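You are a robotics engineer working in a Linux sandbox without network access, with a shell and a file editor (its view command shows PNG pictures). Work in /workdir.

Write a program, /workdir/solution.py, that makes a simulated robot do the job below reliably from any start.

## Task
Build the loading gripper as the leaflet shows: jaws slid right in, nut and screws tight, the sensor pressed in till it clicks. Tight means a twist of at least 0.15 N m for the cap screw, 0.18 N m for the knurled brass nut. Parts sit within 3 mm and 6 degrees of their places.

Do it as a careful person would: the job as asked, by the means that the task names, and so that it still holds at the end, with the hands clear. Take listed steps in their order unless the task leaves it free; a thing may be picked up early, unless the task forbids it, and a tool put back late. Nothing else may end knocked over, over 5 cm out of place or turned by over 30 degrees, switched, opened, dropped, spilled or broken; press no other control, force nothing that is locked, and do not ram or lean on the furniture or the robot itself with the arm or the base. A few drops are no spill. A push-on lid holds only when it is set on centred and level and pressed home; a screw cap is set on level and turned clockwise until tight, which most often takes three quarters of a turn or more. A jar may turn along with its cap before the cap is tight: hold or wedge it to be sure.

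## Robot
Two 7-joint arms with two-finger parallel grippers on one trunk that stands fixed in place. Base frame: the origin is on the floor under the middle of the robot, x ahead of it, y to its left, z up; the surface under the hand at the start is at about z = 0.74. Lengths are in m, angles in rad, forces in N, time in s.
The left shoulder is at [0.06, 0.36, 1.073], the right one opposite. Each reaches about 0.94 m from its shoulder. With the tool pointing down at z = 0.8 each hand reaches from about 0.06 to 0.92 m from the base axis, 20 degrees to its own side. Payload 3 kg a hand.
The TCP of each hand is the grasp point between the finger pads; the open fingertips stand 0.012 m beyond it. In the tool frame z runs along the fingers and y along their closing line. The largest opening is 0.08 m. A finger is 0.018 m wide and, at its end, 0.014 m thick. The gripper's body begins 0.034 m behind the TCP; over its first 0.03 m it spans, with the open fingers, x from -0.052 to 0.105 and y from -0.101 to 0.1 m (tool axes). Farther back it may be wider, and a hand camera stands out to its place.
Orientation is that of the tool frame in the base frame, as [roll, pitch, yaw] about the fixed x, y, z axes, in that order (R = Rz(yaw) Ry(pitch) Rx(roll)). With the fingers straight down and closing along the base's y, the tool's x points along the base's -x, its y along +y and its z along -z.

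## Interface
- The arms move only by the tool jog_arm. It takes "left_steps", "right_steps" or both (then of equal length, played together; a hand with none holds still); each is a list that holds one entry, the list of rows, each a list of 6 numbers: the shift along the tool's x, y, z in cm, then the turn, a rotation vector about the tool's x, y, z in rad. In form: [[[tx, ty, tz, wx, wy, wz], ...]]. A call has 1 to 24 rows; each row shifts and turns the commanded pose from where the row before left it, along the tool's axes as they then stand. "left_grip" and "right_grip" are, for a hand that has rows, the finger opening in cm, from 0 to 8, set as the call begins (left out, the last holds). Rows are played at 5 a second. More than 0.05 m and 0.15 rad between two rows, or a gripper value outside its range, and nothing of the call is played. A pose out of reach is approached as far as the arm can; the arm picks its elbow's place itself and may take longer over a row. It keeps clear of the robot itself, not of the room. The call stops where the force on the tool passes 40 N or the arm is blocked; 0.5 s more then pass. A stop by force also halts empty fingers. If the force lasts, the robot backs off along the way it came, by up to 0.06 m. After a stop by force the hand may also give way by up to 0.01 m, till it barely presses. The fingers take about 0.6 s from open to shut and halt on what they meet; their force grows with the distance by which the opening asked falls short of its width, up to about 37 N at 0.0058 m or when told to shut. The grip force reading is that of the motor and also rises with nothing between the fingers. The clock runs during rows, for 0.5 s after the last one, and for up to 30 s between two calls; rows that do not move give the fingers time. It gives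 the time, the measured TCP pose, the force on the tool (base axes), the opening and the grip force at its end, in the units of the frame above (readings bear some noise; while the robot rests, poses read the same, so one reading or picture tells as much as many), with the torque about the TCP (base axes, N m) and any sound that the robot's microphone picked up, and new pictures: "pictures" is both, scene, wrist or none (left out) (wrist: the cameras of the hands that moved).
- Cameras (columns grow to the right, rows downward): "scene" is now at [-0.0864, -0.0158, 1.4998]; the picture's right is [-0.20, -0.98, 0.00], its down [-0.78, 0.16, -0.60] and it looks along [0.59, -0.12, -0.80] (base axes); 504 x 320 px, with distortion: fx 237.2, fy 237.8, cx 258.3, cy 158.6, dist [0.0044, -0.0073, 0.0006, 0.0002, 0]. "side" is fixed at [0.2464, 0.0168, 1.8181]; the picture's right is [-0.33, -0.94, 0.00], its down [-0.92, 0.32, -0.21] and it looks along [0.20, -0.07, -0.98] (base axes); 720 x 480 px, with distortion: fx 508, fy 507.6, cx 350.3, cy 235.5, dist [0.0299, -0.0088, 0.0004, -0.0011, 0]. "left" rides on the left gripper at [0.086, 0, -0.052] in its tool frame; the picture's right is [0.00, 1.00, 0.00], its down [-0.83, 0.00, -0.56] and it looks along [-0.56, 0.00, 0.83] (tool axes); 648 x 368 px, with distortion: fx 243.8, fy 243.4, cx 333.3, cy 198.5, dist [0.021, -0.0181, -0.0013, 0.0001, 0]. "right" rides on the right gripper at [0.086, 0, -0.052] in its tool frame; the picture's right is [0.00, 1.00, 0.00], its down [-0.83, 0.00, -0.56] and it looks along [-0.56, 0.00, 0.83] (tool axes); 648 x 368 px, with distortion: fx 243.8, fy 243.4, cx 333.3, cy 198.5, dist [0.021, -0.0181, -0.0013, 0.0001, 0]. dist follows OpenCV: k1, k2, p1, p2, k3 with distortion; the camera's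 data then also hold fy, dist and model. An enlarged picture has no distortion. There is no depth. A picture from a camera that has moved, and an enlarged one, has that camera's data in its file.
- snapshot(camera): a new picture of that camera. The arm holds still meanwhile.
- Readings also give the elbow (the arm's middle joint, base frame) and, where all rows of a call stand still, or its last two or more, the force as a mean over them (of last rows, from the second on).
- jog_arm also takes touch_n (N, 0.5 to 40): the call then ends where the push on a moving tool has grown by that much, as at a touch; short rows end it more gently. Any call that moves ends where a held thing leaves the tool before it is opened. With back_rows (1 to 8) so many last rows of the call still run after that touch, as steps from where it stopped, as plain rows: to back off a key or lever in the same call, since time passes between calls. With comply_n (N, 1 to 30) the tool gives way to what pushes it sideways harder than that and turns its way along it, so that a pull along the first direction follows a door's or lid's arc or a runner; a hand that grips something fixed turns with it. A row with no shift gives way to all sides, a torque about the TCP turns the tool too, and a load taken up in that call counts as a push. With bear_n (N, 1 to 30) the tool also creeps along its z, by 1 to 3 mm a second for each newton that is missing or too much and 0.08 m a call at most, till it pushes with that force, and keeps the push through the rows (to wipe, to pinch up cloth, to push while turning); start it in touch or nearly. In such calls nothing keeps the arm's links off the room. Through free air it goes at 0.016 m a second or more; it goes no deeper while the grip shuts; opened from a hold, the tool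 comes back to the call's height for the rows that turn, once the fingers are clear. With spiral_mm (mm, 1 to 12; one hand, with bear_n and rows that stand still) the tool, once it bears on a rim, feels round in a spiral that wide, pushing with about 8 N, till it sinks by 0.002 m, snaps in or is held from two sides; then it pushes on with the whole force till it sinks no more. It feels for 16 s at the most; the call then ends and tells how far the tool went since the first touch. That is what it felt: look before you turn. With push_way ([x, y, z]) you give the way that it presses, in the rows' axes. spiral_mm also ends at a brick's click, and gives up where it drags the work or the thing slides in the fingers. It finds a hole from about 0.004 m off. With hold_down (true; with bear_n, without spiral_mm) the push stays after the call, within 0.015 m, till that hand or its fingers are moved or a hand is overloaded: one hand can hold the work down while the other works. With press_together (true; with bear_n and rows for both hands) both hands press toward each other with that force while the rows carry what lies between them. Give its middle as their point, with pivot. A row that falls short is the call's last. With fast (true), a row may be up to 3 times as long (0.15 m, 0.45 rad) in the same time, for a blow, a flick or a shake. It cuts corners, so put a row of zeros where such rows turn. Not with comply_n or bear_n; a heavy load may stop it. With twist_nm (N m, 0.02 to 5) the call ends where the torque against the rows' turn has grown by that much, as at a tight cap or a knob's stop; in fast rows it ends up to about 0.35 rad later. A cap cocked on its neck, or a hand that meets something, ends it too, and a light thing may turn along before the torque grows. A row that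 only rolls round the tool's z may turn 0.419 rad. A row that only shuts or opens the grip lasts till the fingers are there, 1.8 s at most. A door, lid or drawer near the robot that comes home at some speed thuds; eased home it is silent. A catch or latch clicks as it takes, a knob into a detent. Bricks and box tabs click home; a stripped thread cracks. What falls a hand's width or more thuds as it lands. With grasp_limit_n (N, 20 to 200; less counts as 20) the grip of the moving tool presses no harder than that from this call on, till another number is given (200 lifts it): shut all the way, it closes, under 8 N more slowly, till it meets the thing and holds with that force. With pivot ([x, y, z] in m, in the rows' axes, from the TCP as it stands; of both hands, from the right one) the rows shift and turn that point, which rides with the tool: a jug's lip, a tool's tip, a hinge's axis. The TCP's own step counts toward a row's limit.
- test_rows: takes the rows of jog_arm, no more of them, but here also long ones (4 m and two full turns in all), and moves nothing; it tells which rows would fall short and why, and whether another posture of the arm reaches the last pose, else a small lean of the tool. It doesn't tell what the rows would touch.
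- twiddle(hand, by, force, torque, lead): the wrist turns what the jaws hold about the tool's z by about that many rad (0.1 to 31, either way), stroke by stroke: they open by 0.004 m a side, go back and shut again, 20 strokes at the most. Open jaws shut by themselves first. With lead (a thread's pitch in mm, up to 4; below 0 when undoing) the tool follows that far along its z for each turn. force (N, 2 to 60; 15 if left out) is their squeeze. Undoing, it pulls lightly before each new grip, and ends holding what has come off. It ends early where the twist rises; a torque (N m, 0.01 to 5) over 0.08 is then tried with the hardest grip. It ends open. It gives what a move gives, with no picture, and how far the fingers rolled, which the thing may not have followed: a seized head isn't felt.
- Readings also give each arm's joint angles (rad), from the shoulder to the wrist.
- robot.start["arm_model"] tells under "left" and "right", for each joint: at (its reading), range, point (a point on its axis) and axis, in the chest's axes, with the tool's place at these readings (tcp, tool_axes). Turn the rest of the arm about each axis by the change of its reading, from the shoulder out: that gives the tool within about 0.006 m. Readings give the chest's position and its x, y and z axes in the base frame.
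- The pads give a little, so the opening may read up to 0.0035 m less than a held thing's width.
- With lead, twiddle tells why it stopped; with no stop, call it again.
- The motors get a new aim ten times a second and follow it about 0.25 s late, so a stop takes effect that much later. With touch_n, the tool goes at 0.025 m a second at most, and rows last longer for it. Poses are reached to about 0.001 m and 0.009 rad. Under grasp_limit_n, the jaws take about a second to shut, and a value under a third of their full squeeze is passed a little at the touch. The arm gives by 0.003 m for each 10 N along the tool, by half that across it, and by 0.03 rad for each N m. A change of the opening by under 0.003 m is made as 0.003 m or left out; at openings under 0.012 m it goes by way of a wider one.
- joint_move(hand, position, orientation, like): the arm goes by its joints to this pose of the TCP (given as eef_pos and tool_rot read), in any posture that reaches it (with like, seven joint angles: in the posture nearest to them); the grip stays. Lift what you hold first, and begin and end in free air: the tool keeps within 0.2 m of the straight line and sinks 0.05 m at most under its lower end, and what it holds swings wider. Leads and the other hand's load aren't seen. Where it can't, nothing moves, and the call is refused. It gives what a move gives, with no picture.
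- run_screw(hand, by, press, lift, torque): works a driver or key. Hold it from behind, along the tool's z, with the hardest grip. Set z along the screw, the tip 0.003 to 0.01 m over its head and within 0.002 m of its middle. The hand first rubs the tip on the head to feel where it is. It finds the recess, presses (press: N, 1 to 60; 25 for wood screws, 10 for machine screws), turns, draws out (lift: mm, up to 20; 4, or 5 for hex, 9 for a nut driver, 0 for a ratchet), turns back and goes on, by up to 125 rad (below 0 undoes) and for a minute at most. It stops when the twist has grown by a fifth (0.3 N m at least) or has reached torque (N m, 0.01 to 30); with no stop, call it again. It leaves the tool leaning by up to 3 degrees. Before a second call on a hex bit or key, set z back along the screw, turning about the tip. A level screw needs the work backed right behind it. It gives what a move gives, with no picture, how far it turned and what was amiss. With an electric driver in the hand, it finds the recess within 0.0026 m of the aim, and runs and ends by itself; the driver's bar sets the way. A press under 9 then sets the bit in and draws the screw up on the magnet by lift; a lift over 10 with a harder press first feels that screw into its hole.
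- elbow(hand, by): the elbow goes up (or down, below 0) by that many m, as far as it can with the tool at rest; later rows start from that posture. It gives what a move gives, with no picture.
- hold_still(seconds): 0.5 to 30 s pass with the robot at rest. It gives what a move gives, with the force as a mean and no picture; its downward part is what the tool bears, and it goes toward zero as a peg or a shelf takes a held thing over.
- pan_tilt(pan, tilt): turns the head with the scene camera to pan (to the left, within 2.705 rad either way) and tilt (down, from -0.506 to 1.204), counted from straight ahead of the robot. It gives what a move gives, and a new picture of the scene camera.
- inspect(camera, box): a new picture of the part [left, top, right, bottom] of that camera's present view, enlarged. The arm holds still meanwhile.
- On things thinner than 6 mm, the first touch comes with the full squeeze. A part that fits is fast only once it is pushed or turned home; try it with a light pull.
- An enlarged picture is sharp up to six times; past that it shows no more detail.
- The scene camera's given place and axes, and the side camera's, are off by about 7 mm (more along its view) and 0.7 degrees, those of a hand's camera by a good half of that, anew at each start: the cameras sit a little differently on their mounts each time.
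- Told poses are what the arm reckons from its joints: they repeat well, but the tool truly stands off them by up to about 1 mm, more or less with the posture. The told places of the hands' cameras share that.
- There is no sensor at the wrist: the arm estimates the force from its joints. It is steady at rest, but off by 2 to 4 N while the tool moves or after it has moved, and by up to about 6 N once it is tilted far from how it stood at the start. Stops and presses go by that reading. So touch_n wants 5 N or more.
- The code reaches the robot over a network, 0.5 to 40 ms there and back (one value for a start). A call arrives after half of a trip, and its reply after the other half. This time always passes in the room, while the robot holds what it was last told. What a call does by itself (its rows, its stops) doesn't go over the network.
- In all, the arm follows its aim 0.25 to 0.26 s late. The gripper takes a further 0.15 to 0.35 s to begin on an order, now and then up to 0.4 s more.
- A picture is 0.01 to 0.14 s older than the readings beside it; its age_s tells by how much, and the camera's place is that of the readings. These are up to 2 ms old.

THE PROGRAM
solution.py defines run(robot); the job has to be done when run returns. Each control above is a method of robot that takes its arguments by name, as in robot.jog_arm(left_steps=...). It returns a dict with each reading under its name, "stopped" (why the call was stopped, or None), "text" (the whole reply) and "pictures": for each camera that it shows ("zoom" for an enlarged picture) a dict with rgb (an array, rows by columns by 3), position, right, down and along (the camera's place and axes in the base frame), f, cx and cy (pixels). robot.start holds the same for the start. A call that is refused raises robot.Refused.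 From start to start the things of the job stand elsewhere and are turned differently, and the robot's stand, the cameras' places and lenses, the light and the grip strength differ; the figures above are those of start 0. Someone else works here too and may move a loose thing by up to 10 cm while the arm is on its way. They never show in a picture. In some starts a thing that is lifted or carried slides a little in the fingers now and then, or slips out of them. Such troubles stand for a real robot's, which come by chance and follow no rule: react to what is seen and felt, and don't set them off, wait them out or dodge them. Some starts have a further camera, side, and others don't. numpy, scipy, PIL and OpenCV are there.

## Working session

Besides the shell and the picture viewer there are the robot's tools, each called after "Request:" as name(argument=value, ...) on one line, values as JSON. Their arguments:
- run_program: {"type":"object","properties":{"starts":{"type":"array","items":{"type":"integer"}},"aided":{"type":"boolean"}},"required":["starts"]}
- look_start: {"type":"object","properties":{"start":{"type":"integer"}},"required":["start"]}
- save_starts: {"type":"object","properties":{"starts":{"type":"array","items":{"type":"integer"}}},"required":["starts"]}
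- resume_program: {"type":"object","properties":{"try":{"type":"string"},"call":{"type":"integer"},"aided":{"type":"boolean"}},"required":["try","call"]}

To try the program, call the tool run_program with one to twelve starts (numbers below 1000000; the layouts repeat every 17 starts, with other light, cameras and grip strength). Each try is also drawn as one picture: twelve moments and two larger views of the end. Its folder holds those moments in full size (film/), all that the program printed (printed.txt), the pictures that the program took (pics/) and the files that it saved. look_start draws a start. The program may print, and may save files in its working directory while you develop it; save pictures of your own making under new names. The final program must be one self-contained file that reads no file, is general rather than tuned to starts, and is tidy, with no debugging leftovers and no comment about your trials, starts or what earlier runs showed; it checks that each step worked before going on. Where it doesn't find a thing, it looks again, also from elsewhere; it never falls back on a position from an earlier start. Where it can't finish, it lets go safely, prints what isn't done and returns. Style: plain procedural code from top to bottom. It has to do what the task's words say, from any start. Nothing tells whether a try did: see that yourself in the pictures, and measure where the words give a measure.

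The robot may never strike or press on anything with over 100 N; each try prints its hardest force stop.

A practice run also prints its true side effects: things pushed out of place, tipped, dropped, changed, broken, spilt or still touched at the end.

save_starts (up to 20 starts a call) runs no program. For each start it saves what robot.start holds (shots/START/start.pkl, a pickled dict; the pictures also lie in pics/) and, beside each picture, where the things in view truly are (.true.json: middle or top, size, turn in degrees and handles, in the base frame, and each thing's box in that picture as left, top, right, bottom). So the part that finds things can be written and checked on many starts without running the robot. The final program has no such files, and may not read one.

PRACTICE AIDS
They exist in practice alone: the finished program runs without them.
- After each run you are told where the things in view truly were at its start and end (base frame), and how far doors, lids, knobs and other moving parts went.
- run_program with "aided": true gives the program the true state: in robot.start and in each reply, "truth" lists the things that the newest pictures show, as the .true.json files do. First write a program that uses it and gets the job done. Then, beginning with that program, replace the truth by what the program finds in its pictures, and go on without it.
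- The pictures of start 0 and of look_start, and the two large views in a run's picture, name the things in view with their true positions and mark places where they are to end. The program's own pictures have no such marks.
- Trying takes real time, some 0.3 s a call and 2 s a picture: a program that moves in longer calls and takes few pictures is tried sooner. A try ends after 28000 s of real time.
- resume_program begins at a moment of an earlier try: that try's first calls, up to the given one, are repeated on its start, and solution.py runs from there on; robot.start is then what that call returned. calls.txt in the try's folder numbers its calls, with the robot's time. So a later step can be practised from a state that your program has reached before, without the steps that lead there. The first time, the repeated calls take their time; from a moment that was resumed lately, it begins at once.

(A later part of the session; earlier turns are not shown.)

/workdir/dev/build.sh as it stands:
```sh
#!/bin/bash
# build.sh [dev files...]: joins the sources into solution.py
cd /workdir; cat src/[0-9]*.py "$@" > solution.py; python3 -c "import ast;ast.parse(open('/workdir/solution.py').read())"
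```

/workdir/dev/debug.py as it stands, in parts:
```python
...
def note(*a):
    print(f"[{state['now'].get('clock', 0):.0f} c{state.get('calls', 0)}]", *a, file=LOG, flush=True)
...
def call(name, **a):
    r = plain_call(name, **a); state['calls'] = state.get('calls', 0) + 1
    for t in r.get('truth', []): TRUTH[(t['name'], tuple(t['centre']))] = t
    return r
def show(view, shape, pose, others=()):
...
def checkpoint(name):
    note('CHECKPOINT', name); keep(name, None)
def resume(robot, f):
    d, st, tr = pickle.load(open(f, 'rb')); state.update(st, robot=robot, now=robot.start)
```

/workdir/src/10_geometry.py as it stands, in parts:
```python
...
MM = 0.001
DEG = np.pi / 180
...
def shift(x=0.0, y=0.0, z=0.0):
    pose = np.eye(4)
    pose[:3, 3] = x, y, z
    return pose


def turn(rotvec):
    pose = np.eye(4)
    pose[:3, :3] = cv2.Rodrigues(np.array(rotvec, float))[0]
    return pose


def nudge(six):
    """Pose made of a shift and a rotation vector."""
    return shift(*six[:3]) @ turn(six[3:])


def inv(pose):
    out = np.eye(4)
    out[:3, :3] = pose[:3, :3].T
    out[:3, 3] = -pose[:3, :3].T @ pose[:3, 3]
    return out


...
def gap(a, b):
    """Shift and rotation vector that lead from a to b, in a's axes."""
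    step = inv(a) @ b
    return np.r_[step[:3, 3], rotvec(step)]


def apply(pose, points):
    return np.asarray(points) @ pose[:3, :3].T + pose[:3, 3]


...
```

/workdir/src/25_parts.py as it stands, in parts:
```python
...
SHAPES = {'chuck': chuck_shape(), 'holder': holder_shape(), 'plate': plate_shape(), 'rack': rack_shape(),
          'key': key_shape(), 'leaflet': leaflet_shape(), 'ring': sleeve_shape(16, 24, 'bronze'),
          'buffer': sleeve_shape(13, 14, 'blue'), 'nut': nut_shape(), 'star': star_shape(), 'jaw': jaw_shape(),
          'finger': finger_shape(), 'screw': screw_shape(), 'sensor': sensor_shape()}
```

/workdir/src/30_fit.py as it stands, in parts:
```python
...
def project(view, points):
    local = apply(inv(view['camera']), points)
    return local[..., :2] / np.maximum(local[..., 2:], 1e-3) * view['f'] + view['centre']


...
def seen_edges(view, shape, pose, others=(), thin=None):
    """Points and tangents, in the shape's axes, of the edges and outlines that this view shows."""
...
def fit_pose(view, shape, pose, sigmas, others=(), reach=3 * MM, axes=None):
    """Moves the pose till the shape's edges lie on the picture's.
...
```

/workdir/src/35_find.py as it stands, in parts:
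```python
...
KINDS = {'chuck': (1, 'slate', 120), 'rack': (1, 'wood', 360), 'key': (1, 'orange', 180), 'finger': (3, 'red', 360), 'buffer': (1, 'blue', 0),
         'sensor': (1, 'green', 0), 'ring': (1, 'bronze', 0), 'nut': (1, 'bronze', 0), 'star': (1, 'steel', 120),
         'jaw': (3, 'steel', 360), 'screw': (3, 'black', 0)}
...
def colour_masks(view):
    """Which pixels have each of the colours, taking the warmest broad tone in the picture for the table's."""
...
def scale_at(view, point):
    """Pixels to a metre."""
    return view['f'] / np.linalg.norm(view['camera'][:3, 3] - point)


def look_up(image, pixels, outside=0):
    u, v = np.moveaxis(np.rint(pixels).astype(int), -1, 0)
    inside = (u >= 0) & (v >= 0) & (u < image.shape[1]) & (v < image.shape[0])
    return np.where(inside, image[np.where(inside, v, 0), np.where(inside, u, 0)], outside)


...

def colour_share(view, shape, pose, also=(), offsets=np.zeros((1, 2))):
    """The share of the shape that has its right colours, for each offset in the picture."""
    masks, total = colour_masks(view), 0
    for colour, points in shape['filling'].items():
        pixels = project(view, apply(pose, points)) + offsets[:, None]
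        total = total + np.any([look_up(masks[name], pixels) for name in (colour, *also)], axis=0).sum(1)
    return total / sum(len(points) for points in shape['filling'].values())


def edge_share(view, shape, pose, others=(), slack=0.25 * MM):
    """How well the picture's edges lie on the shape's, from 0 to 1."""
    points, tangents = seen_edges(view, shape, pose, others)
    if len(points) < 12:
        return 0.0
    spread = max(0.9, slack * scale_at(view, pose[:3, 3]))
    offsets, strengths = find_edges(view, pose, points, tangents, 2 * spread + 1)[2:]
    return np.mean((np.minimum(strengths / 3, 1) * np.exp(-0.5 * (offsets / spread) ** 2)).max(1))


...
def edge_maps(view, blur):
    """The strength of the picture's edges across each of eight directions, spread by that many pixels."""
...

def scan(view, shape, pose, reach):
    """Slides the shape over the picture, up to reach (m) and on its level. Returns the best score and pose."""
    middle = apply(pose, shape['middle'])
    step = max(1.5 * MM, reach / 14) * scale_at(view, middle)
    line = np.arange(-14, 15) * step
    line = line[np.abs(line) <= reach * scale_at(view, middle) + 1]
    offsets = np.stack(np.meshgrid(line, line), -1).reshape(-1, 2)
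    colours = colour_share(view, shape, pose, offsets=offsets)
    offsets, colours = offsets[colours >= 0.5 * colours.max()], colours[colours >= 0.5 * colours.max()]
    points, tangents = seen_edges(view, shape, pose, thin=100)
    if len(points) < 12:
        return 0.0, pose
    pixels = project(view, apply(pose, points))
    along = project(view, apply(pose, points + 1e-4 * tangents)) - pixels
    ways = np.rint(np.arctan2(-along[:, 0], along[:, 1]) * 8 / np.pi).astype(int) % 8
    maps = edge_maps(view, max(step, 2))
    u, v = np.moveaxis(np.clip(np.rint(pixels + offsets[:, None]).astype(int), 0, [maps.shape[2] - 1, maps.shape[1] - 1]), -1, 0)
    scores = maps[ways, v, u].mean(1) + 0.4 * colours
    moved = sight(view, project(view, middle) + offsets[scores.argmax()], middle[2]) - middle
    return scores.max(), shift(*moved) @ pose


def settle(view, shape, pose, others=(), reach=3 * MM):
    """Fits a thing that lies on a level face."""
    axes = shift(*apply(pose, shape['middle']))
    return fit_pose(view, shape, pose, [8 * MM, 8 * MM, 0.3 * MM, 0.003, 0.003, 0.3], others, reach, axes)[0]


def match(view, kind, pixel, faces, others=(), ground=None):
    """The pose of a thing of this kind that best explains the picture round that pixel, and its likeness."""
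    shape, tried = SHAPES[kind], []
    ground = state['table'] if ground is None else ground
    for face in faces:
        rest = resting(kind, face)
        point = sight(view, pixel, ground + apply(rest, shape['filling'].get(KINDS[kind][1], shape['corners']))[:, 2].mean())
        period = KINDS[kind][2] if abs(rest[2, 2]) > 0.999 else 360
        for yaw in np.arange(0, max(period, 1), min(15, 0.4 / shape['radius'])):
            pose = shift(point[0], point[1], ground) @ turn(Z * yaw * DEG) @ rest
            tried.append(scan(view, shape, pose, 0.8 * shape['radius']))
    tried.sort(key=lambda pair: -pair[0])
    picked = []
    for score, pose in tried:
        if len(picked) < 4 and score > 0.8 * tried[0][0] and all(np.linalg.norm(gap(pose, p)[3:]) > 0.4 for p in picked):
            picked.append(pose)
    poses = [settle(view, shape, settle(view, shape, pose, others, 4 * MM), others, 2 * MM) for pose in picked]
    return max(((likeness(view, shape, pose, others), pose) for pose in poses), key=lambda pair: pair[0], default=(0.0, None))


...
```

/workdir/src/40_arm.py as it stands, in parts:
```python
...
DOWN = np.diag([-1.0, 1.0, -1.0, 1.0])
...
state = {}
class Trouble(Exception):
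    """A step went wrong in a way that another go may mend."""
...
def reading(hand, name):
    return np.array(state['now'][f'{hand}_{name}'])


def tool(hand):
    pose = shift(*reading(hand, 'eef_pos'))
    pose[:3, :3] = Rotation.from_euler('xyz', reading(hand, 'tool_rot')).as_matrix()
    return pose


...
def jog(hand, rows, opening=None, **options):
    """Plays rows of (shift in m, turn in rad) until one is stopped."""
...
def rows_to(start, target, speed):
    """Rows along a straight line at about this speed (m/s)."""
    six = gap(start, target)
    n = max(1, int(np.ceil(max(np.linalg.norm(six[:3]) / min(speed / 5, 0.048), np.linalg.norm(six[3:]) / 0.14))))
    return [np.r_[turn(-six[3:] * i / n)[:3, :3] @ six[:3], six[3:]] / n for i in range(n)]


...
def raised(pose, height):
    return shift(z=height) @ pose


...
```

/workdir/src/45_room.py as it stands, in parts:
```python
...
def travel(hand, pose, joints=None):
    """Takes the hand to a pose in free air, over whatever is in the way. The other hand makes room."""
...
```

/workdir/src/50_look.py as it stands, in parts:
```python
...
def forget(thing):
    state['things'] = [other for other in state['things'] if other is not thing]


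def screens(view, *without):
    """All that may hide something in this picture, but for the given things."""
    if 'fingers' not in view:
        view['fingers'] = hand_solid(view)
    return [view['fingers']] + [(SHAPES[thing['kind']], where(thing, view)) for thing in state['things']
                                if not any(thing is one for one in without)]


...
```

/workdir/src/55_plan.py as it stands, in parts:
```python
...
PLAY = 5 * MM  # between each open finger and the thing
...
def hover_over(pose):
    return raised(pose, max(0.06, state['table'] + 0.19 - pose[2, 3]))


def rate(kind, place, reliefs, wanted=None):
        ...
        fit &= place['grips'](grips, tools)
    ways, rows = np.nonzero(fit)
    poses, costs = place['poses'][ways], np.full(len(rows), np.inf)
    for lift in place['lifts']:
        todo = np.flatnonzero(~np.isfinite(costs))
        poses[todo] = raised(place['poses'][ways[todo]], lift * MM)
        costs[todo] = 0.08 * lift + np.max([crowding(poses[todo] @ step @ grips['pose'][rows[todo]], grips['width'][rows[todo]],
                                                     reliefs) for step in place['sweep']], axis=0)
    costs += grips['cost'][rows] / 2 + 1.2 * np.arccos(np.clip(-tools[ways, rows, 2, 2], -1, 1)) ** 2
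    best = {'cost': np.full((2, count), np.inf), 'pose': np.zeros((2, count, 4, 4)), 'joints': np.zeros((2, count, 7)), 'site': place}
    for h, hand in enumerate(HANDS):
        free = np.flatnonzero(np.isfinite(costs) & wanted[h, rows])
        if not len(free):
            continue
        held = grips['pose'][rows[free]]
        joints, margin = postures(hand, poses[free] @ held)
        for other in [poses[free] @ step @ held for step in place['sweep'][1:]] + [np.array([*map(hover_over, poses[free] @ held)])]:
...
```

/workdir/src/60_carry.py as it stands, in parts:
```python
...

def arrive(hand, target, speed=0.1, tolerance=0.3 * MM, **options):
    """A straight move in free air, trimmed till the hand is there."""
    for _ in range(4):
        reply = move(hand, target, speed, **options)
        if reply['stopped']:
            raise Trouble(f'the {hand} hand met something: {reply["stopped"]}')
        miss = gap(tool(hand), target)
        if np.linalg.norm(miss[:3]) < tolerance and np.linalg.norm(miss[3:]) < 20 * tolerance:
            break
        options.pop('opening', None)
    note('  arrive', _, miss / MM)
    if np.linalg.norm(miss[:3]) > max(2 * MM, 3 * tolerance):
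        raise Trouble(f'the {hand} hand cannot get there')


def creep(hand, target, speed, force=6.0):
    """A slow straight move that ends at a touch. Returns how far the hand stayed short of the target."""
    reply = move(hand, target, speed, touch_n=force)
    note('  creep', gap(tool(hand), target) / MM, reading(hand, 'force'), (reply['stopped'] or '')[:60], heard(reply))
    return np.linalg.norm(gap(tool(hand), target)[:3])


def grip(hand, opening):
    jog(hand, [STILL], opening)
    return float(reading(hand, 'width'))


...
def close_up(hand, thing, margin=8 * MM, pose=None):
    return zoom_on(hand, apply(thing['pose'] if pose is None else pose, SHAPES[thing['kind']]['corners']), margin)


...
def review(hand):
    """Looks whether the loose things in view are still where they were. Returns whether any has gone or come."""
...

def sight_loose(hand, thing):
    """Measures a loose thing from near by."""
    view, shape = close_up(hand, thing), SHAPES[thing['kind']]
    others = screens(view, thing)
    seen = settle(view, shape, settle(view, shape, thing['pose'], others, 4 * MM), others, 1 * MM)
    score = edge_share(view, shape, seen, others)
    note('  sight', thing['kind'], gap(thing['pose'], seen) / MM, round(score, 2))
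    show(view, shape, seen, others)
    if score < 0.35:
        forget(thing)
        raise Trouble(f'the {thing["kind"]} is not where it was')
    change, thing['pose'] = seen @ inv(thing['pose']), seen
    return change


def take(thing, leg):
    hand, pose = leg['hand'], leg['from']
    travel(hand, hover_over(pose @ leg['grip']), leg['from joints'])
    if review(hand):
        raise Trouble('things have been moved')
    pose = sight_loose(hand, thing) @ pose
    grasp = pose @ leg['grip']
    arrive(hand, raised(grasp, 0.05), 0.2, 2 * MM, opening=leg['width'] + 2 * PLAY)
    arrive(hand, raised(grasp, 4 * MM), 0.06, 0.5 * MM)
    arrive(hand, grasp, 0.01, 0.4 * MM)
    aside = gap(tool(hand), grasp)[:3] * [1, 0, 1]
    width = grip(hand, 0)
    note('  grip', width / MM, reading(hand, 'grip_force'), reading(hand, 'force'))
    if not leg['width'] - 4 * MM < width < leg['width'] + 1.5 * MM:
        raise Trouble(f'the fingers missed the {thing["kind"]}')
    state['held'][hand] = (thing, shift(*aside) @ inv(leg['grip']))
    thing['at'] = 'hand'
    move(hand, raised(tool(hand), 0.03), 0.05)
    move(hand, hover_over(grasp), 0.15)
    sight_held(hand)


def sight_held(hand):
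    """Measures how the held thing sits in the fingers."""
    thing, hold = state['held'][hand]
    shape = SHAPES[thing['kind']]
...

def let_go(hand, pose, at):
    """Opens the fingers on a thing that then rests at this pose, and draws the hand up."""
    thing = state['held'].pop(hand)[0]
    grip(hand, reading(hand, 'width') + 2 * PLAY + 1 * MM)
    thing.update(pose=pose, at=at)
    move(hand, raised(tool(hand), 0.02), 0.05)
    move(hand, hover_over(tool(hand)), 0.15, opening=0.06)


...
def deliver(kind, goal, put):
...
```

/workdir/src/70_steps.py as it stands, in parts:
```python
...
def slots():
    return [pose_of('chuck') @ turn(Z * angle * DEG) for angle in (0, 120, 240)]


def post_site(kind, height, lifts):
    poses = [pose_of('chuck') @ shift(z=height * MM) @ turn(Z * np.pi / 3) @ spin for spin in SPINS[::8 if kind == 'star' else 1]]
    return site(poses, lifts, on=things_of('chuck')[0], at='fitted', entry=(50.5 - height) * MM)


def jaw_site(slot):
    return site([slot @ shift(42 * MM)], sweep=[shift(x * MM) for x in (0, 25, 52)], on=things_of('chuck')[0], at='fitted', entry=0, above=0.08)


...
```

```bash
cd /workdir; python3 - <<'EOF'
import re
def sub(f, a, b, n=1):
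    s=open(f).read(); assert a in s, (f,a); open(f,'w').write(s.replace(a,b,n))
f='src/35_find.py'
s=open(f).read()
i=s.index('def colour_share'); j=s.index('def edge_share')
s=s[:i]+'''def colour_share(view, shape, pose, also=(), moves=np.zeros((1, 3))):
    """The share of the shape that has its right colours, for each of these shifts."""
    masks, total = colour_masks(view), 0
    for colour, points in shape['filling'].items():
        pixels = project(view, apply(pose, points) + moves[:, None])
        total = total + np.any([look_up(masks[name], pixels) for name in (colour, *also)], axis=0).sum(1)
    return total / sum(len(points) for points in shape['filling'].values())


'''+s[j:]
i=s.index('def scan('); j=s.index('def settle')
s=s[:i]+'''def scan(view, shape, pose, reach, plane=(X, Y), others=(), coloured=True):
    """Slides the shape in a plane, up to reach (m), over the picture's edges. Returns the best score and pose."""
    step = max(1.5 * MM if coloured else 0.7 * MM, reach / 14)
    line = np.arange(-int(reach / step), int(reach / step) + 1) * step
    moves = np.stack(np.meshgrid(line, line), -1).reshape(-1, 2) @ np.array(plane)
    colours = colour_share(view, shape, pose, moves=moves) if coloured else np.zeros(len(moves))
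    moves, colours = moves[colours >= 0.5 * colours.max()], colours[colours >= 0.5 * colours.max()]
    points, tangents = seen_edges(view, shape, pose, others, thin=100)
    if len(points) < 12:
        return 0.0, pose
    along = project(view, apply(pose, points + 1e-4 * tangents)) - project(view, apply(pose, points))
    ways = np.rint(np.arctan2(-along[:, 0], along[:, 1]) * 8 / np.pi).astype(int) % 8
    maps = edge_maps(view, max(step * scale_at(view, apply(pose, shape['middle'])), 2))
    pixels = np.rint(project(view, apply(pose, points) + moves[:, None])).astype(int)
    u, v = np.moveaxis(np.clip(pixels, 0, [maps.shape[2] - 1, maps.shape[1] - 1]), -1, 0)
    scores = maps[ways, v, u].mean(1) + 0.4 * colours
    return scores.max(), shift(*moves[scores.argmax()]) @ pose


def best_of(tried, count):
    """The poses of the best few of these (score, pose) pairs that differ from each other."""
    picked, top = [], max(score for score, _ in tried)
    for score, pose in sorted(tried, key=lambda pair: -pair[0]):
        if len(picked) < count and score > 0.8 * top and all(np.linalg.norm(gap(pose, p) * [100, 100, 100, 1, 1, 1]) > 0.4 for p in picked):
            picked.append(pose)
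    return picked


def unspun(kind, pose, like):
    """The pose of a round thing, turned about its axis to be nearest the other."""
    twist = inv(pose) @ like
    return pose if KINDS.get(kind, (0, 0, 1))[2] else pose @ turn(Z * np.arctan2(twist[1, 0] - twist[0, 1], twist[0, 0] + twist[1, 1]))


'''+s[j:]
a=s.index("    tried.sort(key=lambda pair: -pair[0])"); b=s.index("    poses = [settle(view, shape, settle")
s=s[:a]+s[b:]
s=s.replace("others, 2 * MM) for pose in picked]","others, 2 * MM) for pose in best_of(tried, 4)]")
open(f,'w').write(s)

f='src/60_carry.py'
s=open(f).read()
i=s.index('def arrive'); j=s.index('def creep')
s=s[:i]+'''def arrive(hand, target, speed=0.1, tolerance=0.3 * MM, **options):
    """A straight move in free air. The arm ignores tiny steps, so it ends with a clean one from above."""
    near = raised(target, 1.9 * MM)
    for _ in range(3):
        reply = jog(hand, rows_to(tool(hand), near, speed) + rows_to(near, target, 0.01), **options)
        if reply['stopped']:
            raise Trouble(f'the {hand} hand met something: {reply["stopped"]}')
        miss = gap(tool(hand), target)
        note('  arrive', _, miss / MM)
        if np.linalg.norm(miss[:3]) < tolerance and np.linalg.norm(miss[3:]) < 20 * tolerance:
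            return
        options.pop('opening', None)
    if np.linalg.norm(miss[:3]) > max(2 * MM, 3 * tolerance):
        raise Trouble(f'the {hand} hand cannot get there')


'''+s[j:]
i=s.index('def sight_loose'); j=s.index('def let_go')
s=s[:i]+'''def sight_loose(hand, thing):
    """Measures a loose thing from near by. Returns the move that leads from its old pose to the new."""
    view, shape = close_up(hand, thing), SHAPES[thing['kind']]
    others = screens(view, thing)
    starts = [thing['pose'], scan(view, shape, thing['pose'], 6 * MM, others=others, coloured=False)[1]]
    poses = [settle(view, shape, settle(view, shape, start, others), others, 1 * MM) for start in starts]
    score, seen = max(((edge_share(view, shape, pose, others), pose) for pose in poses), key=lambda pair: pair[0])
    if abs(seen[2, 2]) > 0.99:
        seen = unspun(thing['kind'], seen, thing['pose'])
    note('  sight', thing['kind'], gap(thing['pose'], seen) / MM, round(score, 2))
    show(view, shape, seen, others)
    if score < 0.35:
        forget(thing)
        raise Trouble(f'the {thing["kind"]} is not where it was')
    change, thing['pose'] = seen @ inv(thing['pose']), seen
    return change


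def take(thing, leg):
    hand, pose = leg['hand'], leg['from']
    travel(hand, hover_over(pose @ leg['grip']), leg['from joints'])
    if review(hand):
        raise Trouble('things have been moved')
    pose = sight_loose(hand, thing) @ pose
    tip = apply(pose @ leg['grip'], [(x, 0, 12 * MM) for x in (-9 * MM, 9 * MM)])[:, 2].min()
    over = apply(pose, SHAPES[thing['kind']]['corners'])[:, 2].max() + 8 * MM - tip
    arrive(hand, raised(pose @ leg['grip'], over), 0.15, 2 * MM, opening=leg['width'] + 2 * PLAY)
    pose = sight_loose(hand, thing) @ pose
    grasp = pose @ leg['grip']
    arrive(hand, raised(grasp, over - 4 * MM), 0.03, 0.5 * MM)
    if creep(hand, raised(grasp, 3.8 * MM), 0.025) > 2 * MM or creep(hand, grasp, 0.0096) > 2 * MM:
        raise Trouble(f'the fingers came down on something by the {thing["kind"]}')
    aside = gap(tool(hand), grasp)[:3] * [1, 0, 1]
    width = grip(hand, 0)
    note('  grip', width / MM, reading(hand, 'grip_force'), reading(hand, 'force'))
    if not leg['width'] - 4 * MM < width < leg['width'] + 1.5 * MM:
        raise Trouble(f'the fingers missed the {thing["kind"]}')
    state['held'][hand] = (thing, shift(*aside) @ inv(leg['grip']))
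    thing['at'] = 'hand'
    lifted = raised(tool(hand), 0.02)
    jog(hand, rows_to(tool(hand), lifted, 0.035) + rows_to(lifted, hover_over(grasp), 0.1))
    sight_held(hand)


def sight_held(hand):
    """Measures how the held thing sits in the fingers."""
    thing, hold = state['held'][hand]
    shape = SHAPES[thing['kind']]
    view = close_up(hand, thing, 5 * MM, tool(hand) @ hold)
    others, pads, pose = screens(view, thing), view['tool'] @ shift(z=7 * MM), view['tool'] @ hold

    def fitted(start):
        seen = fit_pose(view, shape, start, [2 * MM, 0.3 * MM, 2 * MM, 0.01, 0.06, 0.01], others, 1 * MM, pads)[0]
        return edge_share(view, shape, seen, others), seen
    score, seen = fitted(pose)
    first = score
    if score < 0.85:
        tried = [scan(view, shape, pads @ turn(Y * angle * DEG) @ inv(pads) @ pose, 7 * MM, pads[:3, [0, 2]].T, others, False)
                 for angle in range(-24, 25, 4)]
        score, seen = max([(score, seen)] + [fitted(start) for start in best_of(tried, 3)], key=lambda pair: pair[0])
    seen = unspun(thing['kind'], seen, pose)
    note('  held', gap(pads, seen @ inv(pose) @ pads) / MM, round(first, 2), round(score, 2), reading(hand, 'width') / MM)
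    show(view, shape, seen, others)
    state['held'][hand] = (thing, inv(view['tool']) @ seen)


'''+s[j:]
open(f,'w').write(s)
sub('src/55_plan.py',"1.2 * np.arccos(np.clip(-tools[ways, rows, 2, 2], -1, 1)) ** 2","1.1 * np.arccos(np.clip(-tools[ways, rows, 2, 2], -1, 1))")
EOF
cat > dev/e6.py <<'EOF'
def run(robot):
    resume(robot,'/workdir/runs/014_start0/c0.pkl'); state['calls']=33
    try:
        deliver('ring',lambda:post_site('ring',0,(0.5,4,6,8,10)),lower); checkpoint('c1')
        for i in range(3):
            deliver('jaw',lambda:jaw_site(slots()[i]),slide_in); checkpoint(f'c2{i}')
        deliver('buffer',lambda:post_site('buffer',24,(0.5,4)),lower); checkpoint('c3')
        deliver('star',lambda:post_site('star',38,(0.3,)),lower); checkpoint('c4')
    except Trouble as e: note('TROUBLE',e); print(e)
EOF
cat dev/e5.py | head -5; dev/build.sh dev/debug.py dev/e6.py; timeout 500 python3 dev/t5.py runs/014_start0/c0.pkl 2>&1 | tail -5
```

```text
def run(robot):
    resume(robot,'/workdir/runs/014_start0/c0.pkl'); state['calls']=45
    h='left'; th=things_of('ring')[0]; shape=SHAPES['ring']
    d=pickle.load(open('/workdir/runs/014_start0/s0036.pkl','rb')); th['pose']=d[2]
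    note('chuck',pose_of('chuck')[:3,3],'ring',th['pose'][:3,3]/MM)
Traceback (most recent call last):
  File "/workdir/dev/t5.py", line 4, in <module>
    (views,close),tr=restore(f)
    ^^^^^^^^^^^^^
TypeError: cannot unpack non-iterable NoneType object
```

Request:
resume_program(try="014_start0", call=33)

```text
start 0: the program ran to its end; ended at 102 s after 47 calls; force stops 0; side effects: gripper jaw0 is still touched; picture: runs/016_start0/film.png
truly, at the start (base frame, m): base jaw middle [0.61, 0.056, 0.757], turned 103.0 degrees; gripper finger middle [0.346, 0.01, 0.765], turned -73.0 degrees; base jaw middle [0.527, 0.054, 0.757], turned 45.0 degrees; gripper finger middle [0.441, 0.242, 0.765], turned -120.0 degrees; base jaw middle [0.513, 0.163, 0.757], turned -36.0 degrees; gripper finger middle [0.522, 0.292, 0.765], turned -138.0 degrees; bronze ring middle [0.522, -0.184, 0.752], turned 47.0 degrees; blue buffer middle [0.384, 0.171, 0.747], turned -87.0 degrees; pusher star middle [0.42, -0.188, 0.747], turned -148.0 degrees; cap screw middle [0.588, -0.203, 0.745], turned 140.0 degrees; cap screw middle [0.414, -0.303, 0.745], turned 37.0 degrees; cap screw middle [0.562, -0.339, 0.745], turned 153.0 degrees; knurled brass nut middle [0.442, -0.463, 0.746], turned 117.0 degrees; green sensor middle [0.565, -0.5, 0.749], turned 10.0 degrees; cross-handled hex key middle [0.652, -0.345, 0.798], turned -83.0 degrees; screw rack middle [0.51, -0.34, 0.754], turned -90.0 degrees
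truly, at the end (base frame, m): base jaw middle [0.598, -0.003, 0.813], turned 60.0 degrees; gripper finger middle [0.346, 0.01, 0.765], turned -73.0 degrees; base jaw middle [0.527, 0.054, 0.757], turned 45.0 degrees; gripper finger middle [0.441, 0.242, 0.765], turned -120.0 degrees; base jaw middle [0.513, 0.163, 0.757], turned -36.0 degrees; gripper finger middle [0.522, 0.292, 0.765], turned -138.0 degrees; bronze ring middle [0.56, -0.07, 0.808], turned 179.0 degrees; blue buffer middle [0.384, 0.171, 0.747], turned -87.0 degrees; pusher star middle [0.42, -0.188, 0.747], turned -148.0 degrees; cap screw middle [0.588, -0.203, 0.745], turned 140.0 degrees; cap screw middle [0.414, -0.303, 0.745], turned 37.0 degrees; cap screw middle [0.562, -0.339, 0.745], turned 153.0 degrees; knurled brass nut middle [0.442, -0.463, 0.746], turned 117.0 degrees; green sensor middle [0.565, -0.5, 0.749], turned 10.0 degrees; leaflet middle [0.834, -0.066, 0.873], turned -86.0 degrees; cross-handled hex key middle [0.652, -0.345, 0.798], turned -83.0 degrees
the jaw sticks
```

```bash
cd /workdir; cat runs/016_start0/log.txt; ls runs/016_start0/*.jpg
```

```text
[47 c33] plan ring left to fitted 3.01 0.84 2.18 tilts [30, 30] grip [-3.5    0.    23.062]
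[52 c36]   sight ring [-0.23  -1.944 -0.007 -0.796  1.383 -0.   ] 0.93
[54 c37]   arrive 0 [-0.198  0.43  -0.32   1.289 -0.155  0.876]
[54 c38]   sight ring [ 0.147  0.562  0.035  0.169 -1.039 -0.   ] 0.92
[54 c39]   arrive 0 [ 0.136 -0.294  0.066 -1.035  0.83   0.69 ]
[56 c40]   creep [ 0.098  0.147 -0.017 -1.035  0.83   0.69 ] [1.2 0.6 2.6]  
[57 c41]   creep [0.121 0.044 0.342 0.965 0.83  0.69 ] [ 0.9 -0.3  1.7]  
[58 c42]   grip 30.9 37.5 [ 1.3 -0.5  1.2]
[61 c44]   held [ 0.215 -0.171 -0.664 -3.772 -6.962 -2.178] 0.97 0.97 30.7
[64 c46]   body [-0.034  0.062 -0.373 -0.137  0.287 -1.75 ] 0.91
[64 c47]   held [-0.032 -0.034 -0.01   0.416  0.188  0.243] 0.94 0.94 30.7
[66 c48]   arrive 0 [ 0.56   0.219 -0.164 -7.225 -2.599  0.122]
[67 c49]   arrive 1 [0.244 0.006 0.462 0.253 5.422 4.387]
[68 c50]   arrive 2 [-0.085 -0.076 -0.658  4.807 -2.617 -3.337]
[70 c51]   creep [ 0.043 -0.181  0.697 -7.718 -0.608 -0.759] [2.4 1.2 0.4]  
[72 c52]   creep [ 0.125  0.327 -0.187  1.254 -0.587  2.685] [ 1.6  0.9 -0.5]  
[73 c53]   creep [-0.053  0.161 -0.175  5.31  -0.621 -4.211] [ 1.9  0.6 -0.4]  
[77 c57]   body [-0.03  -0.065 -0.783  0.342  0.379  1.04 ] 0.93
[77 c58]   fitted ring [0.003 0.149 1.499 0.871 2.719 0.062] 0.96
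[77 c58] CHECKPOINT c1
[77 c58] plan jaw left to fitted 1.13 0.85 0.27 tilts [0, 0] grip [ 0.  0. 28.]
[80 c61]   sight jaw [-2.386 -0.204  0.116 -6.263  6.764 -1.985] 0.85
[82 c62]   arrive 0 [ 0.078 -0.208 -0.42  -0.352  1.68   1.721]
[82 c63]   sight jaw [0.651 0.429 0.165 0.155 1.632 0.772] 0.9
[83 c64]   arrive 0 [-1.01  -0.032 -0.17  -0.196  0.048  0.949]
[84 c65]   arrive 1 [ 0.685 -0.246 -0.183 -0.21   0.059 -1.051]
[84 c66]   arrive 2 [ 0.26   0.265  0.523  0.79   0.06  -1.051]
[86 c67]   creep [-0.312 -0.377 -0.317  0.79   0.06  -1.051] [ 1.2 -0.4  2.2]  
[87 c68]   creep [ 0.594  0.147  0.18   0.859 -0.002  8.949] [ 1.  -0.9  1.5]  
[88 c69]   grip 17.7 37.0 [ 1.  -0.6  1.6]
[90 c71]   held [-0.452 -0.237 -0.254  4.422  2.86   1.774] 0.87 0.87 17.7
[92 c73]   body [ 0.318  0.591  0.914  0.189 -0.391 -1.6  ] 0.9
[92 c74]   held [ 0.009  0.02  -0.022 -3.827  0.566  0.187] 0.84 0.84 17.7
[95 c75]   arrive 0 [ 0.453 -0.4   -0.492  0.082 -1.295 -4.925]
[96 c76]   arrive 1 [ 0.193  0.335  0.609  0.082 -1.295 -4.925]
[97 c77]   arrive 2 [-0.22  -0.581  0.312  2.141  6.705  4.078]
[98 c78]   creep [-0.302 -0.311  0.411  1.124 -1.293  4.074] [ 1.2 -0.9  0.3]  
[100 c79]   creep [ 0.063  0.606  0.798  2.09  -0.291 -2.926] [1.7 1.7 3.9]  
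[102 c80]   creep [-11.151   0.008   0.416   2.09   -0.291  -2.926] [-0.1 -1.   1.1] stopped in row 5 (left hand): the force on the tool changed  
[102 c80] TROUBLE the jaw sticks
runs/016_start0/s0036.jpg
runs/016_start0/s0038.jpg
runs/016_start0/s0044.jpg
runs/016_start0/s0047.jpg
runs/016_start0/s0058.jpg
runs/016_start0/s0061.jpg
runs/016_start0/s0063.jpg
runs/016_start0/s0071.jpg
runs/016_start0/s0074.jpg
```

```bash
cd /workdir; cat > dev/e7.py <<'EOF'
def run(robot):
    resume(robot,'/workdir/runs/014_start0/c0.pkl'); state['calls']=33
    for h,P in (('left',shift(0.58,-0.02,0.92)@turn(Z*1.0)@DOWN),('right',shift(0.58,-0.12,0.92)@turn(Z*0.7)@turn(Y*0.4)@DOWN)):
        travel(h,P); aim=P.copy()
        def J(rows,tag,**kw):
            nonlocal aim
            for r in rows: aim=aim@nudge(r)
            jog(h,rows,**kw); note(f'{tag:10s}',(gap(aim,tool(h))/MM).round(1),reading(h,'joint angles'),reading(h,'force'))
        def D(z,n=1): return [np.r_[0,0,z*MM,0,0,0]]*n
        note('jm',(gap(aim,tool(h))/MM).round(1),reading(h,'joint angles'))
        J(D(0),'still');J(D(0),'still');J(D(0,10),'still10')
        for s in (1,2,4,8):
            for sg in (1,1,-1,-1): J(D(sg*s),f'z{sg*s}')
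        J(D(1,10),'z1x10');J(D(0,3),'still');J(D(-1,10),'z-1x10');J(D(2,10),'z2x10');J(D(-2,10),'z-2x10')
        J(D(1,10),'t z1x10',touch_n=10);J(D(-1,10),'t z-1x10',touch_n=10)
        J(D(-20,2)+D(20,2),'updown');J(D(-20,2)+D(20,2)+D(0,2),'updown0')
        for i in range(4): J(D(-2)+D(2),'hop')
        for i in range(3): J([np.r_[0,0,0,0,0,.03],np.r_[0,0,0,0,0,-.03]],'wiggle')
        for i in range(3): J([np.r_[2*MM,0,0,0,0,0]]*5,'x2x5')
        r=call('hold_still',seconds=2); note('hold',(gap(aim,tool(h))/MM).round(1))
    print(r['text'])
EOF
dev/build.sh dev/debug.py dev/e7.py
```

```text
(no output)
```

Request:
resume_program(try="014_start0", call=33)

```text
start 0: the program ran to its end; ended at 156 s after 81 calls; force stops 0; side effects: none; picture: runs/017_start0/film.png
truly, at the start (base frame, m): base jaw middle [0.61, 0.056, 0.757], turned 103.0 degrees; gripper finger middle [0.346, 0.01, 0.765], turned -73.0 degrees; base jaw middle [0.527, 0.054, 0.757], turned 45.0 degrees; gripper finger middle [0.441, 0.242, 0.765], turned -120.0 degrees; base jaw middle [0.513, 0.163, 0.757], turned -36.0 degrees; gripper finger middle [0.522, 0.292, 0.765], turned -138.0 degrees; bronze ring middle [0.522, -0.184, 0.752], turned 47.0 degrees; blue buffer middle [0.384, 0.171, 0.747], turned -87.0 degrees; pusher star middle [0.42, -0.188, 0.747], turned -148.0 degrees; cap screw middle [0.588, -0.203, 0.745], turned 140.0 degrees; cap screw middle [0.414, -0.303, 0.745], turned 37.0 degrees; cap screw middle [0.562, -0.339, 0.745], turned 153.0 degrees; knurled brass nut middle [0.442, -0.463, 0.746], turned 117.0 degrees; green sensor middle [0.565, -0.5, 0.749], turned 10.0 degrees; cross-handled hex key middle [0.652, -0.345, 0.798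], turned -83.0 degrees; screw rack middle [0.51, -0.34, 0.754], turned -90.0 degrees
truly, at the end (base frame, m): base jaw middle [0.61, 0.056, 0.757], turned 103.0 degrees; gripper finger middle [0.346, 0.01, 0.765], turned -73.0 degrees; base jaw middle [0.527, 0.054, 0.757], turned 45.0 degrees; gripper finger middle [0.441, 0.242, 0.765], turned -120.0 degrees; base jaw middle [0.513, 0.163, 0.757], turned -36.0 degrees; gripper finger middle [0.522, 0.292, 0.765], turned -138.0 degrees; bronze ring middle [0.522, -0.184, 0.752], turned 47.0 degrees; blue buffer middle [0.384, 0.171, 0.747], turned -87.0 degrees; pusher star middle [0.42, -0.188, 0.747], turned -148.0 degrees; cap screw middle [0.588, -0.203, 0.745], turned 140.0 degrees; cap screw middle [0.414, -0.303, 0.745], turned 37.0 degrees; cap screw middle [0.562, -0.339, 0.745], turned 153.0 degrees; knurled brass nut middle [0.442, -0.463, 0.746], turned 117.0 degrees; green sensor middle [0.565, -0.5, 0.749], turned 10.0 degrees; cross-handled hex key middle [0.652, -0.345, 0.798], turned -83.0 degrees; screw rack middle [0.51, -0.34, 0.754], turned -90.0 degrees
clock: 156.0
left_eef_pos: [0.3603, 0.4701, 1.0798]
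left_tool_rot: [3.14, 0.005, 3.14]
left_force: [2.3, -0.4, -0.2]
left_mean force: [2.23, -0.26, -0.07]
left_torque: [-0.01, 0.23, 0.04]
left_width: 0.0801
left_grip_force: 0.1
left_joint angles: [-0.337, -0.75, -0.012, 2.723, -0.01, 1.164, -0.344]
left_elbow: [-0.087, 0.3102, 1.3601]
right_eef_pos: [0.559, -0.1378, 0.9313]
right_tool_rot: [3.14, -0.4, -2.444]
right_force: [-1.3, -0.4, -0.5]
right_mean force: [-1.34, -0.36, -0.55]
right_torque: [0.04, -0.12, -0.09]
right_width: 0.0801
right_grip_force: 0.1
right_joint angles: [0.424, 0.38, 0.028, 1.878, -0.108, 1.274, -0.194]
right_elbow: [0.2359, -0.278, 1.336]
chest position: [0.0, 0.0001, 1.073]
chest axes: [[1.0, 0.0, 0.0], [0.0, 1.0, 0.0], [0.0, 0.0, 1.0]]
head pan, tilt: [-0.201, 0.923]
```

```bash
cd /workdir; sed 's/  */ /g' runs/017_start0/log.txt
```

```text
[54 c34] jm [-0.1 0.2 -0.5 1.6 -2. 0.4] [ 0.682 0.457 -0.058 1.84 0.031 0.845 1.611]
[55 c35] still [-0. 0.1 -0.6 0.4 -2. 0.4] [ 0.682 0.457 -0.058 1.838 0.031 0.846 1.611] [-0.5 0. -2. ]
[55 c36] still [-0. 0.1 -0.6 0.4 -2. 0.4] [ 0.682 0.457 -0.058 1.838 0.031 0.846 1.611] [-0.5 0.1 -2. ]
[58 c37] still10 [-0. 0.1 -0.6 0.4 -2. 0.4] [ 0.682 0.457 -0.058 1.838 0.031 0.846 1.611] [-0.3 0.1 -1.9]
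[58 c38] z1 [ 0. 0. -0.3 0.4 -2. 0.4] [ 0.682 0.459 -0.058 1.838 0.031 0.843 1.609] [ 0.2 -0.1 -1.9]
[59 c39] z1 [-0.1 0.3 0. 0.4 -2. 0.4] [ 0.682 0.463 -0.058 1.84 0.031 0.841 1.609] [ 0.5 -0.2 -1.1]
[60 c40] z-1 [-0.3 0.2 -0.1 1.6 -2. 0.4] [ 0.682 0.459 -0.058 1.84 0.031 0.843 1.609] [ 0.9 -0.1 -0.7]
[61 c41] z-1 [-0.3 0.1 -0.3 0.4 -2. 0.4] [ 0.682 0.459 -0.058 1.838 0.031 0.845 1.609] [ 1.5 -0.7 -0.2]
[61 c42] z2 [-0.4 0. 0.2 0.4 -2. 0.4] [ 0.682 0.463 -0.058 1.838 0.031 0.841 1.609] [ 2. -0.8 -0.1]
[62 c43] z2 [-0.4 0.1 0.2 0.4 -2. 0.4] [ 0.682 0.464 -0.058 1.84 0.033 0.838 1.609] [1.8 0. 0.1]
[63 c44] z-2 [-0.5 0.2 -0.3 1.6 -2. 0.4] [ 0.682 0.461 -0.058 1.84 0.031 0.841 1.609] [ 1.7 0. -1. ]
[64 c45] z-2 [-0.3 0.1 -0.4 1.6 -2. 0.4] [ 0.682 0.457 -0.058 1.838 0.031 0.845 1.609] [ 2.1 0.3 -1.3]
[64 c46] z4 [-0.4 -0. -0.1 0.4 -2. 0.4] [ 0.682 0.464 -0.056 1.84 0.033 0.838 1.609] [1.3 0.1 1.1]
[65 c47] z4 [-0.4 0.1 0.6 0.4 -2. 0.4] [ 0.682 0.473 -0.056 1.841 0.033 0.829 1.609] [ 1. -0.7 1.1]
[66 c48] z-4 [-0.4 0.1 -0.2 1.6 -2. 0.4] [ 0.682 0.464 -0.056 1.84 0.033 0.838 1.609] [2.2 0. 0.2]
[66 c49] z-4 [ 0.3 -0.3 -0.4 1.6 -2. 0.4] [ 0.684 0.459 -0.056 1.836 0.031 0.845 1.611] [ 2.2 -0.2 0.4]
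[67 c50] z8 [ 0. 0. 0.6 0.4 -2. 0.4] [ 0.682 0.473 -0.056 1.84 0.033 0.831 1.609] [1.5 0.6 2.7]
[68 c51] z8 [ 0.1 -0.2 -0.3 1.6 -2. 0.4] [ 0.682 0.485 -0.056 1.841 0.033 0.815 1.609] [0.8 0.5 1.6]
[68 c52] z-8 [-0.1 -0.1 0.5 0.4 -2. 0.4] [ 0.682 0.473 -0.056 1.84 0.033 0.829 1.609] [0.4 0. 0.3]
[69 c53] z-8 [-0.2 0.1 -0.2 1.6 -2. 0.4] [ 0.682 0.459 -0.056 1.838 0.031 0.845 1.611] [ 1.7 -0.1 0.8]
[72 c54] z1x10 [-0.2 0.4 0. 0.4 -2. 0.4] [ 0.682 0.473 -0.056 1.843 0.033 0.826 1.609] [0.6 0.6 1.7]
[73 c55] still [-0.2 0.4 -0.2 0.4 -2. 0.4] [ 0.682 0.473 -0.056 1.843 0.033 0.826 1.609] [0.6 0.7 1.5]
[75 c56] z-1x10 [ 0.1 0.1 0. 1.6 -2. 0.4] [ 0.682 0.459 -0.056 1.838 0.031 0.845 1.611] [ 1.6 0.3 -1.4]
[78 c57] z2x10 [-0.4 0.1 -0.1 0.4 -2. 0.4] [ 0.681 0.49 -0.054 1.845 0.033 0.806 1.609] [0. 0.2 0.3]
[80 c58] z-2x10 [-0.2 0.2 -0.5 1.6 -2. 0.4] [ 0.682 0.457 -0.056 1.838 0.031 0.845 1.611] [ 0.2 -0.5 -1.3]
[83 c59] t z1x10 [ 0.1 0.4 -0.1 0.4 -2. 0.4] [ 0.682 0.473 -0.056 1.841 0.033 0.826 1.611] [ 0.7 -0.3 0.9]
[85 c60] t z-1x10 [ 0.1 -0.2 0. 1.6 -2. 0.4] [ 0.682 0.459 -0.056 1.838 0.031 0.845 1.611] [ 1.2 0.8 -1.9]
[87 c61] updown [ 0. -0.4 0. 1.6 -2. 0.4] [ 0.681 0.459 -0.054 1.836 0.03 0.846 1.611] [ 1.6 -0.2 1.7]
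[88 c62] updown0 [ 0.1 -0.2 0. 0.4 -2. 0.4] [ 0.681 0.459 -0.054 1.838 0.03 0.846 1.613] [1.6 0.7 2.2]
[89 c63] hop [ 0. -0.1 -0.1 0.4 -2. 0.4] [ 0.681 0.459 -0.054 1.838 0.03 0.846 1.613] [0.6 1.1 2. ]
[90 c64] hop [ 0.1 -0.2 -0.2 0.4 -2. 0.4] [ 0.681 0.459 -0.054 1.836 0.03 0.846 1.613] [0.1 0.2 1.6]
[91 c65] hop [ 0.1 -0.3 -0.3 0.4 -2. 0.4] [ 0.681 0.459 -0.054 1.836 0.03 0.846 1.613] [ 0.5 -0.7 1.7]
[92 c66] hop [ 0. -0.4 0.2 0.4 -2. 0.4] [ 0.681 0.459 -0.052 1.836 0.03 0.845 1.611] [ 0.7 -0.1 1. ]
[93 c67] wiggle [ 0.1 -0.3 0.5 0.6 -2. -1.6] [ 0.681 0.459 -0.054 1.836 0.03 0.845 1.614] [ 0.4 -0.9 0.3]
[94 c68] wiggle [-0. -0.2 0.5 0.6 -2. -1.6] [ 0.681 0.461 -0.054 1.836 0.03 0.845 1.613] [ 0. -0.1 0.2]
[95 c69] wiggle [ 0.2 -0.1 0.4 0.6 -2. -1.6] [ 0.679 0.461 -0.052 1.836 0.03 0.845 1.613] [-0.3 -1.3 0.4]
[96 c70] x2x5 [ 0.5 0. 0.5 0.4 -2. 0.4] [ 0.693 0.461 -0.049 1.834 0.028 0.846 1.63 ] [ 0.4 -0.4 -1.2]
[98 c71] x2x5 [-0.1 0.1 -0.3 0.4 -2. 0.4] [ 0.705 0.463 -0.045 1.831 0.024 0.848 1.646] [0.8 0.4 0.4]
[99 c72] x2x5 [-0.2 -0.2 0. 0.4 -2. 0.4] [ 0.716 0.466 -0.042 1.826 0.023 0.85 1.663] [ 2. 0.3 -0.2]
[102 c73] hold [-0.3 -0.4 -0.2 0.4 -2. 0.4]
[108 c75] jm [-0.4 -0.1 -0.1 -0.8 1. 0.4] [ 0.449 0.473 0.014 1.765 -0.101 1.299 -0.19 ]
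[109 c76] still [-0.5 0.2 0.1 -1.8 -0. 0.4] [ 0.449 0.473 0.014 1.766 -0.101 1.295 -0.19 ] [-0.1 -0.8 -0.7]
[110 c77] still [-0.4 0.1 0. -1.8 -0. 0.4] [ 0.449 0.473 0.014 1.766 -0.101 1.295 -0.19 ] [-0.1 -0.8 -0.7]
[112 c78] still10 [-0.4 0.1 0. -1.8 -0. 0.4] [ 0.449 0.473 0.014 1.766 -0.101 1.295 -0.19 ] [-0.1 -0.7 -0.8]
[113 c79] z1 [-0.9 -0. 0.2 -1.8 -0. 0.4] [ 0.449 0.475 0.014 1.766 -0.101 1.293 -0.188] [-0.1 -0.6 -1.4]
[113 c80] z1 [-0.1 -0.7 -0.4 -1.8 -0. 0.4] [ 0.449 0.473 0.014 1.77 -0.101 1.292 -0.19 ] [-0.2 -0.5 -1. ]
[114 c81] z-1 [-0.1 -0.6 0.5 -1.8 -0. 0.4] [ 0.449 0.473 0.014 1.77 -0.101 1.292 -0.19 ] [-0.2 -0.5 -1. ]
[115 c82] z-1 [-0.3 0.3 0.1 -1.8 -0. 0.4] [ 0.449 0.473 0.014 1.766 -0.101 1.295 -0.188] [-0.2 -1. -0.8]
[116 c83] z2 [-0.8 -0.2 -0. -1.8 -0. 0.4] [ 0.449 0.475 0.014 1.768 -0.101 1.292 -0.188] [-0.2 -0.4 -1.1]
[116 c84] z2 [ 0.4 0.2 -0.3 -1.8 -0. 0.4] [ 0.449 0.471 0.014 1.775 -0.101 1.286 -0.188] [ 0.4 -0.6 -1.1]
[117 c85] z-2 [ 0.2 -0. -0.2 -1.8 -0. 0.4] [ 0.449 0.471 0.014 1.772 -0.101 1.292 -0.19 ] [ 0.2 -0.8 -1. ]
[118 c86] z-2 [-0.2 -0.2 -0.1 -1.8 -0. 0.4] [ 0.449 0.471 0.016 1.766 -0.101 1.297 -0.19 ] [-0.2 -0.9 -1.5]
[118 c87] z4 [-0.4 0. -0.1 -1.8 -0. 0.4] [ 0.447 0.473 0.016 1.775 -0.101 1.286 -0.188] [ 0.3 0.6 -1.3]
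[119 c88] z4 [-0.1 0.2 -0.3 -1.8 -0. 0.4] [ 0.447 0.473 0.016 1.784 -0.103 1.276 -0.188] [ 0.5 0.9 -0.7]
[120 c89] z-4 [-0.3 -0.2 -0.1 -1.8 -0. 0.4] [ 0.447 0.473 0.016 1.773 -0.101 1.286 -0.188] [ 0.3 -0.2 -0.6]
[120 c90] z-4 [-0.1 -0.1 -0.1 -1.8 -0. 0.4] [ 0.447 0.471 0.016 1.766 -0.101 1.295 -0.188] [-0.4 -0.3 -1.1]
[121 c91] z8 [-0.4 0.3 -0.2 -1.8 -0. 0.4] [ 0.447 0.475 0.016 1.782 -0.103 1.278 -0.188] [-0.8 -0.2 0.4]
[122 c92] z8 [-0.9 -0. -0.1 -1.8 -0. 0.4] [ 0.445 0.478 0.016 1.799 -0.103 1.257 -0.187] [-0.3 0.2 0. ]
[123 c93] z-8 [-0.2 -0.5 0.3 -1.8 -0. 0.4] [ 0.445 0.475 0.016 1.784 -0.103 1.276 -0.188] [ 0.1 -0.5 -0.1]
[123 c94] z-8 [ 0.1 0.1 -0.2 -1.8 -0. 0.4] [ 0.445 0.471 0.017 1.766 -0.101 1.295 -0.188] [-0.5 -0.8 -0.7]
[126 c95] z1x10 [ 0.2 -0.1 -0.5 -2.5 -0. 2.2] [ 0.443 0.475 0.017 1.787 -0.103 1.272 -0.187] [-0.8 -0.7 0.3]
[127 c96] still [ 0.1 0.1 -0.4 -1.4 0. -0.5] [ 0.445 0.475 0.017 1.787 -0.103 1.272 -0.187] [-0.8 -0.8 0.2]
[130 c97] z-1x10 [ 0. 0.4 -0.2 -1.4 0. -0.5] [ 0.445 0.471 0.019 1.768 -0.103 1.295 -0.188] [-0.3 -0.9 1. ]
[132 c98] z2x10 [-0.3 0.4 -0.1 -1.4 0. -0.5] [ 0.442 0.478 0.019 1.81 -0.105 1.246 -0.185] [ 0.1 0.9 -0.5]
[134 c99] z-2x10 [-0.4 -0.2 -0.3 -1.4 0. -0.5] [ 0.443 0.473 0.021 1.765 -0.103 1.297 -0.188] [-0.6 0.8 -1.2]
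[137 c100] t z1x10 [-0. -0.5 -0.4 -1.4 0. -0.5] [ 0.442 0.475 0.021 1.787 -0.105 1.272 -0.187] [-0.3 0.6 -0.6]
[140 c101] t z-1x10 [-0.3 0.5 -0.1 -1.4 0. -0.5] [ 0.443 0.471 0.023 1.766 -0.103 1.297 -0.187] [-0.1 0.3 -0.5]
[141 c102] updown [-0.3 0.2 -0.3 -1.1 -1. 1.3] [ 0.44 0.471 0.026 1.765 -0.105 1.297 -0.185] [ 0.5 -0.9 -0.4]
[143 c103] updown0 [-0.2 -0.1 -0.2 -1.8 -0. 0.4] [ 0.436 0.471 0.028 1.766 -0.106 1.297 -0.185] [-0.1 -0.6 -0.8]
[144 c104] hop [-0.1 0. -0.2 -1.8 -0. 0.4] [ 0.436 0.471 0.028 1.766 -0.106 1.297 -0.185] [-0.5 -0.4 -0.4]
[144 c105] hop [-0.1 0. -0.5 -1.8 -0. 0.4] [ 0.436 0.471 0.03 1.766 -0.106 1.297 -0.185] [ 0.3 -0.2 0.4]
[145 c106] hop [-0.3 -0.1 0.1 -1.8 -0. 0.4] [ 0.436 0.473 0.03 1.766 -0.106 1.297 -0.185] [-0.4 0.1 0.2]
[146 c107] hop [-0.3 -0.3 -0. -1.8 -0. 0.4] [ 0.436 0.473 0.03 1.766 -0.106 1.297 -0.185] [ 0.2 -0.5 0.2]
[147 c108] wiggle [-0.3 0. -0.1 -1.8 -0. 0.4] [ 0.435 0.473 0.03 1.766 -0.106 1.297 -0.185] [-0.6 -0.3 0. ]
[148 c109] wiggle [-0.4 0.5 -0.1 -1.8 -0. 0.4] [ 0.435 0.471 0.03 1.766 -0.106 1.297 -0.185] [-0.8 0.2 0.9]
[149 c110] wiggle [ 0.1 0.2 -0.1 -1.8 -0. 0.4] [ 0.435 0.469 0.03 1.768 -0.106 1.295 -0.185] [-0.7 -0.2 1.6]
[150 c111] x2x5 [-0.4 -0.4 -0.3 -2.5 -0. 2.2] [ 0.431 0.442 0.03 1.805 -0.108 1.288 -0.188] [-1. -0.8 0.6]
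[152 c112] x2x5 [-0.7 0.1 0. -1.8 -1. 0.4] [ 0.428 0.412 0.03 1.841 -0.108 1.281 -0.19 ] [-1.7 -1.1 0.1]
[154 c113] x2x5 [-0.2 0.1 0.1 -1.8 -1. 0.4] [ 0.424 0.38 0.028 1.878 -0.108 1.274 -0.194] [-1.3 -0.4 -0.6]
[156 c114] hold [-0.2 -0.1 0.3 -2.5 -0. 2.2]
```

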